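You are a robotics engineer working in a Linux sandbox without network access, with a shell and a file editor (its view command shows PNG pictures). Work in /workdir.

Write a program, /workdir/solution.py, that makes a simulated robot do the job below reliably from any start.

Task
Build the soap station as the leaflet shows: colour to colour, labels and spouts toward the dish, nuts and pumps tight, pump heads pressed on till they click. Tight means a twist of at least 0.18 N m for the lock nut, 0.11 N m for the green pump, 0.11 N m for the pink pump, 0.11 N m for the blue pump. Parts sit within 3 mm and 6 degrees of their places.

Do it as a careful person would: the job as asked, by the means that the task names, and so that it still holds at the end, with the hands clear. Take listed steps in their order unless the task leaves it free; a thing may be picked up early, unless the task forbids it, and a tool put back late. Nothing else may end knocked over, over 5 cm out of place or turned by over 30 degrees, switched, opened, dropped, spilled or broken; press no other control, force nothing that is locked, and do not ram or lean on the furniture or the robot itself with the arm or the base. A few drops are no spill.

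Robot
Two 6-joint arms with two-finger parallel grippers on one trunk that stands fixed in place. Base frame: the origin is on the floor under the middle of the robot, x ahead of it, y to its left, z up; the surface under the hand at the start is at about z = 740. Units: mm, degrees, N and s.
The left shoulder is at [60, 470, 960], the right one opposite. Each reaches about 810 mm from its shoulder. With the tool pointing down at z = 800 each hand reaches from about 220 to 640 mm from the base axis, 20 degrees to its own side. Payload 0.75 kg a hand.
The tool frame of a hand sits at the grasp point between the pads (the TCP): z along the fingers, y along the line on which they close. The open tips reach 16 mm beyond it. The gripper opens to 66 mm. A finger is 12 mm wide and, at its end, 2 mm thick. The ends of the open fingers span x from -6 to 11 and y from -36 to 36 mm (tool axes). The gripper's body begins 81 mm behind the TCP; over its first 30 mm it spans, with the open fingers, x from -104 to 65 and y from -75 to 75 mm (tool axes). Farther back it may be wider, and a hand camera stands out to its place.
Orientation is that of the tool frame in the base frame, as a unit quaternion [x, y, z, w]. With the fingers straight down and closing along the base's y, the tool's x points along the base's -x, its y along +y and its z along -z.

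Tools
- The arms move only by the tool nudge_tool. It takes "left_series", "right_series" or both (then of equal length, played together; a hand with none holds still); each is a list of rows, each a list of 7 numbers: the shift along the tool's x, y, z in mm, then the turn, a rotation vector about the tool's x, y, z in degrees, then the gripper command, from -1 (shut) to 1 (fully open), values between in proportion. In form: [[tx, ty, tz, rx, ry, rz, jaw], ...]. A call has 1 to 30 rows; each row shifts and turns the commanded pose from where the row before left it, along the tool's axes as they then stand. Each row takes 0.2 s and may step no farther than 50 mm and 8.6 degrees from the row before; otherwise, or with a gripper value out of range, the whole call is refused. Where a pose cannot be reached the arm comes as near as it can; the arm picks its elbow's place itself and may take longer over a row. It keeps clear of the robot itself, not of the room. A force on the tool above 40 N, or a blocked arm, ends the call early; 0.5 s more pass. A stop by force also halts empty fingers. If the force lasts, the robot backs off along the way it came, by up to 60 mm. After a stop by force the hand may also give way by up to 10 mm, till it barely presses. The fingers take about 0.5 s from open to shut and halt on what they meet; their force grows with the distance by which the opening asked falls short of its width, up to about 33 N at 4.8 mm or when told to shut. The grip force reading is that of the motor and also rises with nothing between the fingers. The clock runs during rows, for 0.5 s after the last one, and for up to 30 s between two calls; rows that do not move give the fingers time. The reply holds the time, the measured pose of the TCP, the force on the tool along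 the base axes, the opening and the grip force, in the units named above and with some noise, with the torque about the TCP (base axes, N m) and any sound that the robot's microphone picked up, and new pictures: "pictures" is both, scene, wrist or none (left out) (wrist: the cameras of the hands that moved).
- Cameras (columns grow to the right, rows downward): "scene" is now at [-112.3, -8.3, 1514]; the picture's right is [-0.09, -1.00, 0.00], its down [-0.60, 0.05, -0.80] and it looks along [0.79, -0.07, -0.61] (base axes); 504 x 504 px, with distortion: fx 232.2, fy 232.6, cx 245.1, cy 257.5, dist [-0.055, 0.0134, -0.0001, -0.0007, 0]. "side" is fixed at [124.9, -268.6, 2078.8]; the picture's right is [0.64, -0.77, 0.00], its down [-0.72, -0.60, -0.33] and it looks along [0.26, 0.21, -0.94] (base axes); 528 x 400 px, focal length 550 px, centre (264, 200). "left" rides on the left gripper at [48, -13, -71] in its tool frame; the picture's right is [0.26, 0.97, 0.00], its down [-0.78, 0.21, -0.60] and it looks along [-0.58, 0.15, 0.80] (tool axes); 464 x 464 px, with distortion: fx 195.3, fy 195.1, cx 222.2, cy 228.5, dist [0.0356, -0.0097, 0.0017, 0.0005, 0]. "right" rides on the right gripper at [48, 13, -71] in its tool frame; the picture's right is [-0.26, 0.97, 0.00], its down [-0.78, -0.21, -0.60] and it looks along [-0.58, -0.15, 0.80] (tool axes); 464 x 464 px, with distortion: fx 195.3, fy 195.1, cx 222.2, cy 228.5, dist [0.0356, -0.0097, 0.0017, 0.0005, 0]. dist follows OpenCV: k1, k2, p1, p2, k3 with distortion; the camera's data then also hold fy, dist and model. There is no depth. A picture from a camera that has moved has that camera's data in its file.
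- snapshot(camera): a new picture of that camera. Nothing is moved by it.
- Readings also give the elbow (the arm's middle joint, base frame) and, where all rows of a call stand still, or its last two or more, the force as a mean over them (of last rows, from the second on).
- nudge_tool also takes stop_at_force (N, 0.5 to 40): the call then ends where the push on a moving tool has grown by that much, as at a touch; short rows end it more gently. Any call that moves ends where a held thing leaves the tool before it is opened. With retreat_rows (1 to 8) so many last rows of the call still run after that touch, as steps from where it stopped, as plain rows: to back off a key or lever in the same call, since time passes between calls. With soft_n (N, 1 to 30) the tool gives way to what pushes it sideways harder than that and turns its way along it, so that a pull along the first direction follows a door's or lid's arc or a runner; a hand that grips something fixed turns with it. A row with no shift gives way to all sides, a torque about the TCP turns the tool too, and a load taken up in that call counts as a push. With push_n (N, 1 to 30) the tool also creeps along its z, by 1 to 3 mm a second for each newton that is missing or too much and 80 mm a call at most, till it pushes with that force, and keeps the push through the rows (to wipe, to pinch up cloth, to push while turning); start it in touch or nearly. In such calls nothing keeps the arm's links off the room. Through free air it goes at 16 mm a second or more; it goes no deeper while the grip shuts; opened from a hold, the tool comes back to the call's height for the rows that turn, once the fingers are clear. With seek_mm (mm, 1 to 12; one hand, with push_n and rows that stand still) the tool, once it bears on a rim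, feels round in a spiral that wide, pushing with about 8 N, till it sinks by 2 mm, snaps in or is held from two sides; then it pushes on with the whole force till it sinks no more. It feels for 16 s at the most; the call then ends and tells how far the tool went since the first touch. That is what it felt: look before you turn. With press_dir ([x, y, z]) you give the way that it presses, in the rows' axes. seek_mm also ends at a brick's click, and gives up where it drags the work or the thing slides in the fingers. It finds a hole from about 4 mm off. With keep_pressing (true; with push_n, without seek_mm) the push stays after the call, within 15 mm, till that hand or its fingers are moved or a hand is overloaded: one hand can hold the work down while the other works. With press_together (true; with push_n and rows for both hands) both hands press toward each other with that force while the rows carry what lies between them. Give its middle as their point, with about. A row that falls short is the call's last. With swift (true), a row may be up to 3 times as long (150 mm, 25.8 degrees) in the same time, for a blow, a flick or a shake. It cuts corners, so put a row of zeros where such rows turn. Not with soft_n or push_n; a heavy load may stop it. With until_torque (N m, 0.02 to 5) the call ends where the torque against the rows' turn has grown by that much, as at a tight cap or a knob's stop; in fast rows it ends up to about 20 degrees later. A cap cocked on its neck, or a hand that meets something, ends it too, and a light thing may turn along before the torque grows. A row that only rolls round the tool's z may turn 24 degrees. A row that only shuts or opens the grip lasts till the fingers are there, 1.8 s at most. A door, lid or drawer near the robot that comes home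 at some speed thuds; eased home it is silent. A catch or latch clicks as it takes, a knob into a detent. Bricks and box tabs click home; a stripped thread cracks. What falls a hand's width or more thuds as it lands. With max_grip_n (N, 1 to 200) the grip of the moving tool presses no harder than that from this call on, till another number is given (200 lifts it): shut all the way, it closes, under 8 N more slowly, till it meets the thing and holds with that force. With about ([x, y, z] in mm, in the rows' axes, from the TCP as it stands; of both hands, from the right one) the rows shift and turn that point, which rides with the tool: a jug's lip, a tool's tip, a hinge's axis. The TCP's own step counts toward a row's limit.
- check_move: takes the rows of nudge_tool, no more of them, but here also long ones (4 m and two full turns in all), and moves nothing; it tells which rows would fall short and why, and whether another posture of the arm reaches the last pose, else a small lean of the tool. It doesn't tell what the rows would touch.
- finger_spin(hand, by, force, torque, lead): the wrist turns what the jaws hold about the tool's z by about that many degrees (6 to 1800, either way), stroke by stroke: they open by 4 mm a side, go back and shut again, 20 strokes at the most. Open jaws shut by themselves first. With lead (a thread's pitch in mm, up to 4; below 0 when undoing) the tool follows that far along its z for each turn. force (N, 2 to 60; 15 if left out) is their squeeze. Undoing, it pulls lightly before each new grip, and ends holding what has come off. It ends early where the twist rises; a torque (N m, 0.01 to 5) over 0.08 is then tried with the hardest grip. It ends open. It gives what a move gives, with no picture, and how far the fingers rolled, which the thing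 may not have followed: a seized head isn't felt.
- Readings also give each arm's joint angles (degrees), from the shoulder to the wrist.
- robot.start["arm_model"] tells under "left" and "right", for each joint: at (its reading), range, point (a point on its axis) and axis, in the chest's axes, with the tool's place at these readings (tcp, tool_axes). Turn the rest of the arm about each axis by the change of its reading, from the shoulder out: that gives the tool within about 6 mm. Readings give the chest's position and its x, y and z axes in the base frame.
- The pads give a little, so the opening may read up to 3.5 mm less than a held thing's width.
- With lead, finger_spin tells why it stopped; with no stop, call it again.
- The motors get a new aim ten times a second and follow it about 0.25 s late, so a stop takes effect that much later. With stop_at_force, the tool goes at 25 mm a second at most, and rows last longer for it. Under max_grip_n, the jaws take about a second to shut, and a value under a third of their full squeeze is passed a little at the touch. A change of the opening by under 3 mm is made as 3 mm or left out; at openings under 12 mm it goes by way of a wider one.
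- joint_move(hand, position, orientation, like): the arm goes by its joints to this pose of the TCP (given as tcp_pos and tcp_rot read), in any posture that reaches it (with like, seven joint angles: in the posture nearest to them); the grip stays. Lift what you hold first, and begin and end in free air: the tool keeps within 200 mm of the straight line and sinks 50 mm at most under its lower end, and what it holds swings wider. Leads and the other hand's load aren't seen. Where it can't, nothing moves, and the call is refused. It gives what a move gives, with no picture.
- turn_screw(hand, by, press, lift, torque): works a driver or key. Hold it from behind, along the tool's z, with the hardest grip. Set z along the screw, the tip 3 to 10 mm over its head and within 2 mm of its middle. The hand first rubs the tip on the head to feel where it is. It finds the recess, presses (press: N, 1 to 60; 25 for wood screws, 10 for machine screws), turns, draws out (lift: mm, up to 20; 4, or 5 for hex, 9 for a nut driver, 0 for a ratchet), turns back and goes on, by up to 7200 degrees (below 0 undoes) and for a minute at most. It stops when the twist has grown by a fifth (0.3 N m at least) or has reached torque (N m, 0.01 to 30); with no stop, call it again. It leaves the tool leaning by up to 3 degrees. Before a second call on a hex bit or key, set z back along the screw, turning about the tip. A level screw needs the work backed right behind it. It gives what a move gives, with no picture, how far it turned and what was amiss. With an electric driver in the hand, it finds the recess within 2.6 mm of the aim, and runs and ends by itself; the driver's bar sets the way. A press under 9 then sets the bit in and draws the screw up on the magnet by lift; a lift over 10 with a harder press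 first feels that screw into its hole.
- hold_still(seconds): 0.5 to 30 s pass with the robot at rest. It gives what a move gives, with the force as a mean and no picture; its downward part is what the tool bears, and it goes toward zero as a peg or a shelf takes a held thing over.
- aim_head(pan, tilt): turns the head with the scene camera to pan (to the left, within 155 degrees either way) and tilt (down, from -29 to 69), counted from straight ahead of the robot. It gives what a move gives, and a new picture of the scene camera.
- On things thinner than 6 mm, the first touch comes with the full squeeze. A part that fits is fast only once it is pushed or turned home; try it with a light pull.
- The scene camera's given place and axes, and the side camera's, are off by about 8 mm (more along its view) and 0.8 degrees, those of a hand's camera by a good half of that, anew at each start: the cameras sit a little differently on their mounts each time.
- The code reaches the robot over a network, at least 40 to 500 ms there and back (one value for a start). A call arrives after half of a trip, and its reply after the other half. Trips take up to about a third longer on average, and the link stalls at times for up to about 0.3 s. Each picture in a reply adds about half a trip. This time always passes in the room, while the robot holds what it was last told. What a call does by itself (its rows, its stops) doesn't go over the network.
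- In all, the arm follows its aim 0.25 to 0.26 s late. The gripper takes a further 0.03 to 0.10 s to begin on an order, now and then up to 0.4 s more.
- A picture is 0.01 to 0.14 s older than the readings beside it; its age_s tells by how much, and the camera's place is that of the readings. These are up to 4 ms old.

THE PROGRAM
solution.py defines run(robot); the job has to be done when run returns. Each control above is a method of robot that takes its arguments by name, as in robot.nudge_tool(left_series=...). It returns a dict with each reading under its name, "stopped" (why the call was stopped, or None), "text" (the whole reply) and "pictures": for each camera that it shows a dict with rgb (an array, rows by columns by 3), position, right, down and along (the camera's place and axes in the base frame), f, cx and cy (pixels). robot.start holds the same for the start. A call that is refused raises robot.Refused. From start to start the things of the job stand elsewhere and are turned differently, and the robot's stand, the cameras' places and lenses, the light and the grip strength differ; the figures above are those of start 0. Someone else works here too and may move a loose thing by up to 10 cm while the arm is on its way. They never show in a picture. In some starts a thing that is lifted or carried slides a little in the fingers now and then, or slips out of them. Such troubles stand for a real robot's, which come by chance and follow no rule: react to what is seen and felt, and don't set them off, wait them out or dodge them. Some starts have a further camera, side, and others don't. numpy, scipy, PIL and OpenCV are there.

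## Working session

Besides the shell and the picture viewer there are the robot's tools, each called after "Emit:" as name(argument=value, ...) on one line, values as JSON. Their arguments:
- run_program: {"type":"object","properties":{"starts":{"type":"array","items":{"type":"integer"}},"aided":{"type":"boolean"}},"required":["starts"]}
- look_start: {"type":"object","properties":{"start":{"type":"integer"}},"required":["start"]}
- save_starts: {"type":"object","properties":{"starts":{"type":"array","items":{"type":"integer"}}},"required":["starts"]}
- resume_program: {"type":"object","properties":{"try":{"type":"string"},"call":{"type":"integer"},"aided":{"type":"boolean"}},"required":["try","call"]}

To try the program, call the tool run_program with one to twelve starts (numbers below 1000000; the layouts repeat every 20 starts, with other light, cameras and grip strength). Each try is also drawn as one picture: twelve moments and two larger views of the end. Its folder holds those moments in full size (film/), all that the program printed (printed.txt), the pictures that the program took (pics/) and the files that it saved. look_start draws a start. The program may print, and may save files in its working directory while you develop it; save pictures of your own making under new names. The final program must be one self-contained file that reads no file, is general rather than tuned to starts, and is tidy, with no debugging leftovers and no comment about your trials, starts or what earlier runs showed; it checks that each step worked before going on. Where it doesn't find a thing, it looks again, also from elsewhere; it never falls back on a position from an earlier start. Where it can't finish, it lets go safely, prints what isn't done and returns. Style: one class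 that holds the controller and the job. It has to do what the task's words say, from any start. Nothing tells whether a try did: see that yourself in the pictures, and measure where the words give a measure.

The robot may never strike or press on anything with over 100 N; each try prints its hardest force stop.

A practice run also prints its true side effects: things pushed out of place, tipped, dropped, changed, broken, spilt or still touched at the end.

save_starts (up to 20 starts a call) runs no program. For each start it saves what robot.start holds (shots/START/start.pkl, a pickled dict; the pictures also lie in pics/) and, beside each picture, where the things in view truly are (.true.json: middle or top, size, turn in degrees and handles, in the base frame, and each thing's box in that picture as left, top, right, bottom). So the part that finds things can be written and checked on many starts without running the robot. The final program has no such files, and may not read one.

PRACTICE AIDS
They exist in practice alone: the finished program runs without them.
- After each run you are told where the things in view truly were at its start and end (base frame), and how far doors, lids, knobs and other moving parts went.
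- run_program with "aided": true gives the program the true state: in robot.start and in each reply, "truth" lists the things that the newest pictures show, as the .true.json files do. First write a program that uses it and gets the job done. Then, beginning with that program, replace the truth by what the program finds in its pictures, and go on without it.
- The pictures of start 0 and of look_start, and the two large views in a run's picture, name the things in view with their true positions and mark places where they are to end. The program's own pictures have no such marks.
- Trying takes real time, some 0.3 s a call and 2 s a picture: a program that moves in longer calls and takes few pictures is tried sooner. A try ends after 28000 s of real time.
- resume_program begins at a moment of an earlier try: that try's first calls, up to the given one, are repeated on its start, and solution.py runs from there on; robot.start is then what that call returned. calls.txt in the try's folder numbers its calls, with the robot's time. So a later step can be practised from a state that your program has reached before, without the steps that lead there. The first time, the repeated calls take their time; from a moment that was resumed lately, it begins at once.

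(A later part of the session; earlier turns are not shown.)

```bash
cd /workdir && cat src/g_survey.py src/c_things.py src/b_xsearch.py
```

```text
    # ------------------------------------------------------------ looking round

    def look_round(self, arm, target, count, distances=(250, 330)):
        """Yields pictures of a point, taken from well-spread places and with the wrist in many postures."""
        points, postures, marks = self.obstacles(arm.held), [], []
        for _ in range(600):
            yaw, tilt, lean = bearing(target - arm.shoulder) + self.rng.uniform(-160, 160), *self.rng.uniform((-25, -22), (35, 22))
            tool = self.viewpoint(arm, target, self.rng.uniform(*distances), yaw, tilt, lean)
            q = self.joints_for(arm, tool)
            if effort(q) < 2.5 and self.clearance(arm, q, points, 66, None, 25) >= 25:
                postures.append(q)
                marks.append(np.r_[place(tool, arm.mount[:3, 3]) / 60, q[3:] / (40, 40, 120)])
            if len(postures) >= 12 * count:
                break
        chosen, gaps = [], -np.array([effort(q) for q in postures])
        while len(chosen) < min(count, len(postures)):
            chosen.append(gaps.argmax())
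            gaps = norm(np.array(marks)[:, None] - np.array(marks)[chosen], axis=2).min(1)
        arm.jaw = arm.jaw if arm.held else 1.0
        for q in sorted((postures[k] for k in chosen), key=lambda q: -q[5] * np.sign(arm.q[5])):
            yield self.travel(arm, self.tool_at(arm, q), look=True)

    def nearest_arm(self, point):
        arm = min(self.arms, key=lambda arm: norm(point - arm.shoulder))
        self.make_room(arm)
        return arm

    def posed(self, views):
        """The hands' pictures, each with its camera's pose as it is now estimated."""
        for view in views:
            view.pose = self.tool_at(view.arm, view.q) @ view.arm.mount
        return views

    def floor_at(self, point):
        inside = any((np.abs(place(inv(tray.pose), point)[:2]) < (130, 110)).all() for tray in self.trays)
        return TRAY_FLOOR if inside else TABLE

    def locate(self, name, views, centre, radius, cell=2, tries=4, raised=0):
        """The best fit of a thing to these pictures, within radius of centre and lying so much above the floor."""
        model, kind, fits = model_of(name), kind_of(name), []
        floor = (TRAY_FLOOR if kind else TABLE) + raised
        others = self.bodies(self.things.get(name), *(arm.held for arm in self.arms))
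        solids = [body for body in others if kind and all(body[0] is not tray.model for tray in self.trays)]

        def vacant(pose):
            return gap_to(np.vstack([place(pose, model.skin[::3]), place(pose, model.centre)]), solids, 0) > -4

        def attempt(seed, rest):
            fit = fit_views(views, model, seed, (1.5 * cell, 1.5 * cell, 2, 0.5, 0.5, 4), others)
            rise = fit.pose[2, 3] - rest[2, 3] - floor
            if vacant(fit.pose):
                fits.append(Record(**vars(fit), rest=rest, score=fit.share * min(fit.count * cell / 120, 1) - 0.004 * abs(rise)))

        for rest in kind.poses if kind else [np.eye(4)]:
            seeds = likely_poses(views, model, shift(z=floor) @ rest, centre, radius, cell)
            for seed in itertools.islice(filter(vacant, seeds), tries):
                attempt(seed, rest)
        if not fits:
            return Record(share=0.0, count=0)
        best = max(fits, key=lambda fit: fit.score)
        for along in (-9, -4.5, 4.5, 9) if model.size > 60 else ():
            attempt(best.pose @ shift(along), best.rest)
        best = max(fits, key=lambda fit: fit.score)
        note('locate', name, 'share %.2f n %d' % (best.share, best.count), untwist(best.pose), raised)
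        leaning = fit_freely(views, model, best.pose, others) if kind else best
        if leaning.share > best.share + 0.07 and vacant(leaning.pose):
            best = leaning
        if raised or best is leaning and kind:
            return Record(pose=best.pose, share=best.share, count=best.count, sigmas=(2, 2, 2, 2, 2, 2))
        flat = upright(*best.pose[:2, 3], self.floor_at(best.pose[:3, 3]) if kind else TABLE, yaw_of(best.pose @ inv(best.rest)))
        return Record(pose=flat @ best.rest, share=best.share, count=best.count, sigmas=(2.5, 2.5, 0.5, 0.3, 0.3, 2))

    def search(self, name, centre, views=()):
        """Finds a thing in these pictures, else in new ones, taken round centre and then ever farther from it."""
        kind, stand = kind_of(name), self.things['stand'].pose[:3, 3]
        cell, least = (2, kind.plain) if kind else (3, 0.55)
        spots = [centre] * (1 + bool(views)) + [centre + 190 * heading(angle) for angle in (90, -90, 180, 0, 135, -135, 45, -45)]
        for spot in spots:
            spot = np.r_[spot[:2], TABLE + 25]
            views = self.posed(views or list(self.look_round(self.nearest_arm(spot), spot, 5, (270, 330))))
            fits = [self.locate(name, views, spot, 170, cell)] if views else []
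            if fits and kind and name in self.things and fits[0].share < least + 0.15 and norm(spot - stand) < 220:
                fits += [self.locate(name, views, stand, 130, raised=raised) for raised in STAND_LEVELS]
            fit = max((fit for fit in fits if fit.count > 60), key=lambda fit: fit.share, default=None)
            if fit and fit.share > least:
                thing = self.add_thing(name, fit.pose, fit.sigmas)
                if name.endswith('bottle'):
                    self.find_label(thing, views)
                return thing
            views = ()
        raise Trouble(f'the {name} is not to be found')

    def labels(self, bottle, views):
        """For each of a bottle's four faces, how much speaks for its bearing the label."""
        hue, pose = HUE[bottle.name.split()[0]], self.pose_of(bottle)
        return np.array([label_evidence(self.posed(views), pose @ turn(Z, yaw), hue, self.bodies(bottle)) for yaw in range(0, 360, 90)])

    def find_label(self, bottle, views):
        """Turns the estimate of a bottle so that its front is the face with the label."""
        evidence, centre = self.labels(bottle, views), place(self.pose_of(bottle), bottle.model.centre)
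        for _ in range(3):
            if np.diff(np.sort(evidence))[-1] < 0.6:
                evidence += self.labels(bottle, list(self.look_round(self.nearest_arm(centre), centre, 3)))
        note('label', bottle.name, evidence)
        self.assume(bottle, bottle.parent, bottle.pose @ turn(Z, 90 * evidence.argmax()), (2, 2, 1, 0.5, 0.5, 2))

    def inspect(self, thing):
        """Makes sure of where a thing is, and searches for it if it is not where it was."""
        centre, views, seen = place(self.pose_of(thing), thing.model.centre), [], 0
        for view in self.look_round(self.nearest_arm(centre), centre, 5, (220, 300)):
            views.append(view)
            fit = self.see(view, thing, 0.5 if thing.kind else 0.6)
            seen += fit.good
            if seen >= 2 and 2 * seen > len(views):
                return
        self.search(thing.name, centre, views)

    def find_stand(self):
        """Finds the stand, the colours of its pockets and the leaflet with the head's camera."""
        hues = np.array([HUE[colour][:3] for colour in COLOURS])
        for pan, tilt in ((0, 50), (15, 42), (-15, 42), (0, 58), (35, 50), (-35, 50)):
            self.read(self.robot.aim_head(pan=pan, tilt=tilt))
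            view = make_view(self.reply['pictures']['scene'])
            stand = self.locate('stand', [view], (480, 8 * pan), 400, 4, 12)
            if stand.share < 0.55:
                continue
            spots = place(inv(view.pose) @ stand.pose, [(x, ROW, 25) for x in POCKETS])
            tints = lookup(blurred(view, 1.0), pixels(view, spots)[None])[0] @ hues.T
            order = max(itertools.permutations(range(3)), key=lambda order: tints[range(3), order].sum())
            leaflet = self.locate('leaflet', [view], stand.pose[:2, 3] + (250, 0), 200, 8)
            if tints[range(3), order].min() > 0.4 and leaflet.share > 0.35:
                self.pockets = {COLOURS[k]: x for k, x in zip(order, POCKETS)}
                self.add_thing('leaflet', leaflet.pose @ shift(x=-25), np.zeros(6))
                return self.add_thing('stand', stand.pose, (12, 12, 0.3, 0.1, 0.1, 1.5))
        raise Trouble('the stand is not to be found')

    def calibrate(self, arm):
        """Measures an arm's errors in pictures of the stand and of its fingers, and returns the pictures."""
        for _ in range(3):
            stand, views, seen = self.things['stand'], [], 0
            for view in self.look_round(arm, place(stand.pose, 22 * Z), 6, (265, 330)):
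                seen += self.see(view, stand, 0.65, ()).good
                views.append(view)
            if seen >= 4:
                break
            self.park(arm)
            self.find_stand()
        for view in views[:4]:
            self.see_fingers(view)
        for view in views:
            self.cover(view)
        return views

    def survey(self):
        """Measures the arms' errors, and finds the stand, the trays and the parts."""
        for arm in self.arms:
            self.park(arm)
        stand, sides = self.find_stand(), []
        for arm in self.arms:
            self.make_room(arm)
            views = self.calibrate(arm)
            spot = stand.pose[:3, 3] + (0, 275 * arm.side, 22)
            for view in self.look_round(arm, spot, 5, (265, 330)):
                self.see(view, stand, 0.65, ())
                views.append(view)
            sides.append(Record(spot=spot, views=views, near=views[-5:]))
        self.find_parts(sides)

    def find_parts(self, sides):
        everything = self.posed([view for side in sides for view in side.views])
        leaflet = self.things['leaflet']
        fit = self.locate('leaflet', everything[::2], leaflet.pose[:2, 3], 70, 4)
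        if fit.share > 0.5:
            leaflet.pose = fit.pose
        sides.sort(key=lambda side: -self.locate('bottle tray', side.near, side.spot, 120, 3).share)
        contents = [f'{colour} {part}' for part in ('bottle', 'head', 'pump') for colour in COLOURS], ['bar', 'dish', 'grid', 'nut 1', 'nut 2']
        for side, name, parts in zip(sides, ('bottle tray', 'parts tray'), contents):
            self.trays.append(self.search(name, side.spot, side.near))
            for part in parts:
                self.search(part, self.trays[-1].pose[:3, 3], side.near)
        for colour in COLOURS:
            self.find_label(self.things[colour + ' bottle'], sides[0].views)
        if self.things['bar'].pose[2, 3] > TRAY_FLOOR + 8:
            self.add_thing('supports', self.things['bar'].pose, np.zeros(6))
        self.unexplored = 0
        self.front = min(place(tray.pose, tray.model.corners)[:, 0].min() for tray in self.trays) - 15
# ---------------------------------------------------------------- the gripper and the things of the job

TABLE, TRAY_FLOOR, TALLEST = 740.0, 744.0, 125.0
TIP = 16.0
COLOURS = ('green', 'pink', 'blue')
POCKETS, POSTS, ROW = (-57.0, 0.0, 57.0), (-106.0, 106.0), 35.0
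BAR_TOP, STAND_HALF = 105.0, np.array([120.0, 65.0])
STAND_LEVELS = (8, 14, 21, 28)  # heights over a tray's floor at which a fallen thing may lie on the stand
STAND_FEET = np.array([(x, y, 0.0) for x in (-105, 105) for y in (-50, 50)])


def finger_model(side):
    """One finger of the shut gripper, in the tool frame."""
    near, far, heel, root = np.array([(9.8, -0.8, 13.7), (-0.5, -0.8, 13.7), (20.75, 21, -39), (-23.85, 5.3, -55)]) * (1, side, 1)
    ridge, spine = near + np.outer((0.05, 0.7), heel - near), far + np.outer((0.04, 0.8), root - far)
    edges = [edge(*ridge, unit((1, 0, -1)), unit((0.4, 0, 1)), DARK, step=1.5),
             edge(*spine, X, -X - 0.3 * side * Y, DARK, step=1.5),
             edge(near - X, far + X, -Z, Z - side * Y, DARK, step=1.5)]
    cuts = (((-0.5, 9.5), (-0.5, 2), TIP), ((-18.5, 20.5), (4, 21), -39))
    blade = [(x, side * y, z) for xs, ys, z in cuts for x in xs for y in ys]
    return shape(edges, [solid(blade), box((-24, 24), (side * 4, side * 26), (-81, -39))])


def stand_model():
    edges = [rectangle((-119.8, 119.8), (5.15, 64.85), 32, 1, BRIGHT, BRIGHT),
             edge((-119, -64.85, 18), (119, -64.85, 18), Z, -Y, BRIGHT, BRIGHT),
             rectangle((-76.25, 76.25), (-57.1, -10.8), 18, 1, FAINT, FAINT, hole=True)]
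    edges += [rectangle((x - 22.95, x + 22.95), (ROW - 22.95, ROW + 22.95), 32, 1, BRIGHT, BRIGHT, hole=True)
              for x in POCKETS]
    solids = [box((-120, 120), (-65, 65), (4, 12)), box((-120, 120), (-65, -57), (4, 18)),
              box((-120, 120), (-11, 5), (4, 18)), box((-120, 120), (5, 12), (4, 32)), box((-120, 120), (58, 65), (4, 32))]
    for x in POSTS:
        s = np.sign(x)
        edges += [edge((s * 119.8, -64, 18), (s * 119.8, 4, 18), Z, s * X, BRIGHT, BRIGHT),
                  barrel(x, ROW, (36, 95), 6, EITHER), barrel(x, ROW, (101, 116), 3.75, EITHER)]
        solids += [box((s * 76.3, s * 120), (-65, 5), (4, 18)), box((s * 80, s * 120), (5, 65), (4, 32)),
                   box((s * 23, s * 34), (5, 65), (4, 32)), cylinder(x, ROW, (32, 97), 6), cylinder(x, ROW, (97, 119), 3.75)]
    return shape(edges, solids, period=360)


def dish_model():
    length, width = (-75, 75), (-22, 22)
    return shape([rectangle(length, width, 15.8, 1, BRIGHT, BRIGHT, radius=0.9, corner=6)], [box(length, width, (0, 16))], period=180)


def grid_model():
    length, edges, solids = (-71, 71), [], [box((-71, 71), (-18, 18), (17, 20))]
    for s in (-1, 1):
        rail = sorted((s * 18, s * 15.6))
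        edges += [edge((-70, s * 18, z), (70, s * 18, z), face * Z, s * Y, DARK, FAINT, step=4) for z, face in ((20, 1), (0, -1))]
        edges += [corners(length, rail, (1, 16), DARK, step=1), edge((s * 71, -18, 20), (s * 71, 18, 20), Z, s * X, EITHER, step=1.5)]
        edges += [edge((s * x, -12, 20), (s * x, 12, 20), Z, s * X, NONE, FAINT, step=8) for x in np.linspace(-67.45, 71, 18)]
        solids.append(box(length, rail, (0, 20)))
    return shape(edges, solids, period=180)


def bar_model():
    length, width = (-118.9, 118.9), (-18.9, 18.9)
    holes = [(x, 12.1) for x in POCKETS] + [(x, 4.75) for x in POSTS]
    return shape([rectangle(length, width, 7.9, 1, WOOD, BRIGHT), rectangle(length, width, 0, -1, WOOD)]
                 + [ring(np.array([x, 0, 7.9]), radius, 1, WOOD, BRIGHT, hole=True) for x, radius in holes],
                 [box(length, width, (0, 8))], period=180)


def supports_model():
    """The blocks under the bar, in its frame."""
    return shape([np.zeros((0, 21))], [box((s * 62, s * 88), (-25, 25), (-12, -2)) for s in (-1, 1)], period=180)


def nut_model():
    return shape([ring(Z * 18.6, 12.3, 1, EITHER, rounding=2, step=1.5), ring(ORIGIN, 12.3, -1, EITHER, step=1.5),
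                  ring(Z * 18.6, 10.7, 1, NONE, BRIGHT, step=2), barrel(0, 0, (2, 16), 12.3, EITHER, step=1.5)],
                 [cylinder(0, 0, (0, 18.6), 12.3)], period=0)


def bottle_model(colour):
    hue, side = HUE[colour], (-21.85, 21.85)
    return shape([corners(side, side, (5, 78), hue, 3.5), rectangle(side, side, 83.05, 1, hue, radius=3.5, corner=5),
                  rectangle(side, side, 0, -1, hue, radius=3.5, corner=5), barrel(0, 0, (92, 110), 11.05, hue),
                  ring(Z * 112.3, 11.05, 1, hue, rounding=1), ring(Z * 112.3, 7.5, 1, BRIGHT, BRIGHT, hole=True, step=2)],
                 [box((-21.5, 21.5), (-21.5, 21.5), (0, 83)), cylinder(0, 0, (83, 112), 11)], period=360)


def pump_model(colour):
    hue = HUE[colour]
    return shape([ring(Z * 18.4, 15.05, 1, hue, rounding=1.5, step=1.5), ring(ORIGIN, 15.05, -1, hue, step=1.5),
                  barrel(0, 0, (1, 16), 15.05, hue, 1.5), barrel(0, 0, (20, 27), 7.5, EITHER, 1.5),
                  ring(Z * 27.15, 7.5, 1, EITHER), barrel(0, 0, (29, 36), 3.75, EITHER, 1.5),
                  ring(Z * 38.2, 3.75, 1, EITHER, rounding=1), barrel(0, 0, (-68, -2), 2.5, EITHER, 4)],
                 [cylinder(0, 0, (0, 18.4), 15), cylinder(0, 0, (18, 27), 7.5), cylinder(0, 0, (27, 38), 3.75),
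                  cylinder(0, 0, (-70, 0), 2.5)], period=0)


def head_model(colour):
    hue, levels = HUE[colour], ((1, 15.6), (-1, 14))
    spout = [edge((s, -52, z), (s, -13, z), face * Z, s * X, hue, radius=2, step=1.5) for s in (-1, 1) for face, z in levels]
    spout += [edge((-2, -52, z), (2, -52, z), face * Z, -Y, hue, radius=2, step=1.5) for face, z in levels]
    return shape([ring(Z * 17.5, 11.4, 1, hue, rounding=1.5, step=1.5), ring(ORIGIN, 11.4, -1, hue, step=1.5),
                  barrel(0, 0, (1, 15), 11.4, hue, 1.5), *spout],
                 [cylinder(0, 0, (0, 17.5), 11.4), box((-3, 3), (-54, -10), (12, 17.5))], period=360)


def tray_model(rack):
    edges = [rectangle((-134.2, 134.2), (-114, 114), 14.3, 1, EITHER, radius=2, corner=12, step=5)]
    solids = [box((s * 129, s * 134), (-114, 114), (0, 14.5)) for s in (-1, 1)]
    solids += [box((-134, 134), (s * 109, s * 114), (0, 14.5)) for s in (-1, 1)]
    if rack:
        across, along = (-54.4, -18.4), (-97, 97)
        edges += [rectangle(across, along, 78, 1, EITHER, EITHER), rectangle(across, along, 64, -1, EITHER, corner=10)]
        solids += [box(across, along, (64, 78))] + [box(across, (s * 89, s * 97), (4, 64)) for s in (-1, 1)]
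    return shape(edges, solids, period=360 if rack else 180)


def leaflet_model():
    up, face = np.array([(0.445, 0, 0.896), (-0.896, 0, 0.445)])
    a, b, c, d = outline = np.array([-210 * Y, 210 * Y, 210 * Y + 297 * up, -210 * Y + 297 * up])
    sides = ((a, b, -up), (b, (b + c) / 2, Y), (a, (a + d) / 2, -Y))
    return shape([edge(start, end, face, 0.1 * out - face, BRIGHT, step=8) for start, end, out in sides],
                 [solid([*outline, *outline + X])], period=360)


@functools.cache
def model_of(name):
    first, *rest = name.split()
    if first in COLOURS:
        return {'bottle': bottle_model, 'pump': pump_model, 'head': head_model}[rest[0]](first)
    if rest == ['tray']:
        return tray_model(first == 'bottle')
    return {'stand': stand_model, 'dish': dish_model, 'grid': grid_model, 'bar': bar_model, 'nut': nut_model,
            'leaflet': leaflet_model, 'supports': supports_model}[first]()
# ---------------------------------------------------------------- finding a thing anywhere


def edge_field(views, grid, z, cue):
    """The edges that the views show at height z, as complex numbers over a grid; of twice the angle where either contrast will do."""
    total, count = 0, 0
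    for view in views:
        points = place(inv(view.pose), np.dstack([grid, np.full(grid.shape[:2], z)]))
        uv = pixels(view, points)
        free = (1 - lookup(view.covered, uv, 1)) * (points[..., 2] > 10)
        down, across = np.gradient(lookup(blurred(view, 1.0), uv) @ np.float32(cue[:3]))
        slope = down + 1j * across
        total = total + free * slope / (np.abs(slope) + 0.3) * (slope / (np.abs(slope) + 1e-6) if cue[3] else 1)
        count = count + free
    return (total / np.maximum(count, 0.6 * len(views))).astype(np.complex64)


def likely_poses(views, model, rest, centre, radius, cell):
    """Yields the poses, like rest but turned and within radius of centre, where a model's outline from above shows best."""
    outline = Record(edges=model.edges.copy(), planes=model.planes)
    outer, crease = outline.edges[:, 13:17], outline.edges[:, 17:]
    crease[crease.any(1)] = outer[crease.any(1) & ((outer * crease).sum(1) < 0)] = EITHER
    points, _, inward, cues = visible_edges(outline, place(inv(rest), 5000 * Z))
    points, inward = place(rest, points), unit((inward @ rest[:3, :3].T)[:, :2]) @ (1, 1j)
    pick = slice(None, None, len(points) // 70 + 1)
    spots, levels, inward, cues = points[pick, :2] @ (1, 1j) / cell, (points[pick, 2] / 3).round() * 3, inward[pick], cues[pick]
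    inner, margin = int(radius / cell), int(np.abs(spots).max()) + 2
    steps = cell * np.arange(-inner - margin, inner + margin + 1)
    grid = np.dstack(np.meshgrid(centre[0] + steps, centre[1] + steps, indexing='ij'))
    field = functools.cache(lambda z, cue: edge_field(views, grid, z, cue))
    period = model.period if rest[2, 2] > 0.9 else 360
    yaws = np.linspace(0, period, int(period * RAD * margin / 2.5) + 1, endpoint=False)
    scores = np.zeros((len(yaws), 2 * inner + 1, 2 * inner + 1), np.float32)
    for score, spin in zip(scores, np.exp(1j * yaws * RAD)):
        for spot, z, normal, cue in zip(spots * spin, levels, inward * spin, cues):
            i, j = margin + round(spot.real), margin + round(spot.imag)
            part = field(z, tuple(cue))[i:i + len(score), j:j + len(score)]
            score += (part * np.complex64(normal ** -(1 + cue[3]))).real
    for _ in range(60):
        k, i, j = np.unravel_index(scores.argmax(), scores.shape)
        yield upright(*grid[margin + i, margin + j], 0, yaws[k]) @ rest
        scores[np.abs(wrap(yaws - yaws[k], period or 360)) < 25, max(i - 2, 0):i + 3, max(j - 2, 0):j + 3] = -np.inf


def fit_views(views, model, pose, sigmas, others):
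    """Fits a model to several pictures at once; tells the pose, and the share and number of outline samples found."""
    cov, jitter = spread(sigmas, frame(pose[:3, :3].T)), spread((0.7, 0.7, 0.7, 0.3, 0.3, 0.3))
    start, doubt = pose, cov
    for _ in range(2):
        info, pull, fits = inv(cov), -inv(cov) @ untwist(inv(start) @ pose), []
        for view in views:
            camera = inv(view.pose)
            fit = fit_pose(view, model, camera @ pose, doubt + jitter, [(other, camera @ at) for other, at in others], False)
            trust = inv(np.eye(6) + fit.info @ jitter)
            info, pull = info + trust @ fit.info, pull + trust @ (fit.info @ untwist(inv(camera @ pose) @ fit.pose) + fit.pull)
            fits.append(fit)
        pose, doubt = pose @ twist(np.linalg.solve(info, pull)), inv(info)
    count = sum(fit.count for fit in fits)
    return Record(pose=pose, count=count, share=count / (sum(fit.shown for fit in fits) + 10))


def fit_freely(views, model, pose, others):
    """The best fit to several pictures near a pose, however the thing leans."""
    seeds = [pose]
    for view in views[-4:]:
        camera, doubt = inv(view.pose), spread((5, 5, 4, 4, 4, 4))
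        seeds.append(view.pose @ search_pose(view, model, camera @ pose, doubt, [(other, camera @ at) for other, at in others]))
    return max((fit_views(views, model, seed, (2.5, 2.5, 3, 5, 5, 3), others) for seed in seeds), key=lambda fit: fit.share)


def label_evidence(views, pose, hue, others):
    """Above zero as far as the views show a label on a bottle's front face, below zero as far as they show none."""
    levels = np.repeat([12, 16, 20, 76, 78, 35, 42, 49, 56, 63], 5)
    spots, evidence = place(pose, np.c_[np.tile(np.linspace(-11, 11, 5), 10), np.full(50, -22.2), levels]), 0.0
    for view in views:
        camera, facing = inv(view.pose), unit(view.pose[:3, 3] - spots[37]) @ -pose[:3, 1]
        clear = in_sight(view, place(camera, spots), [(model, camera @ at) for model, at in others])
        if facing > 0.12 and clear[:25].sum() > 3 and clear[25:].sum() > 6:
            colours = lookup(view.rgb, pixels(view, place(camera, spots))[None])[0]
            tint = colours @ hue[:3] / (colours.mean(1) + 1) * 100
            plain, middle = np.median(tint[:25][clear[:25]]), np.median(tint[25:][clear[25:]])
            if plain > 1:
                evidence += np.clip(1.2 - 2 * middle / plain, -1, 1) * min(facing / 0.3, 1) * min(clear[25:].mean() * 2, 1)
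    return evidence
```

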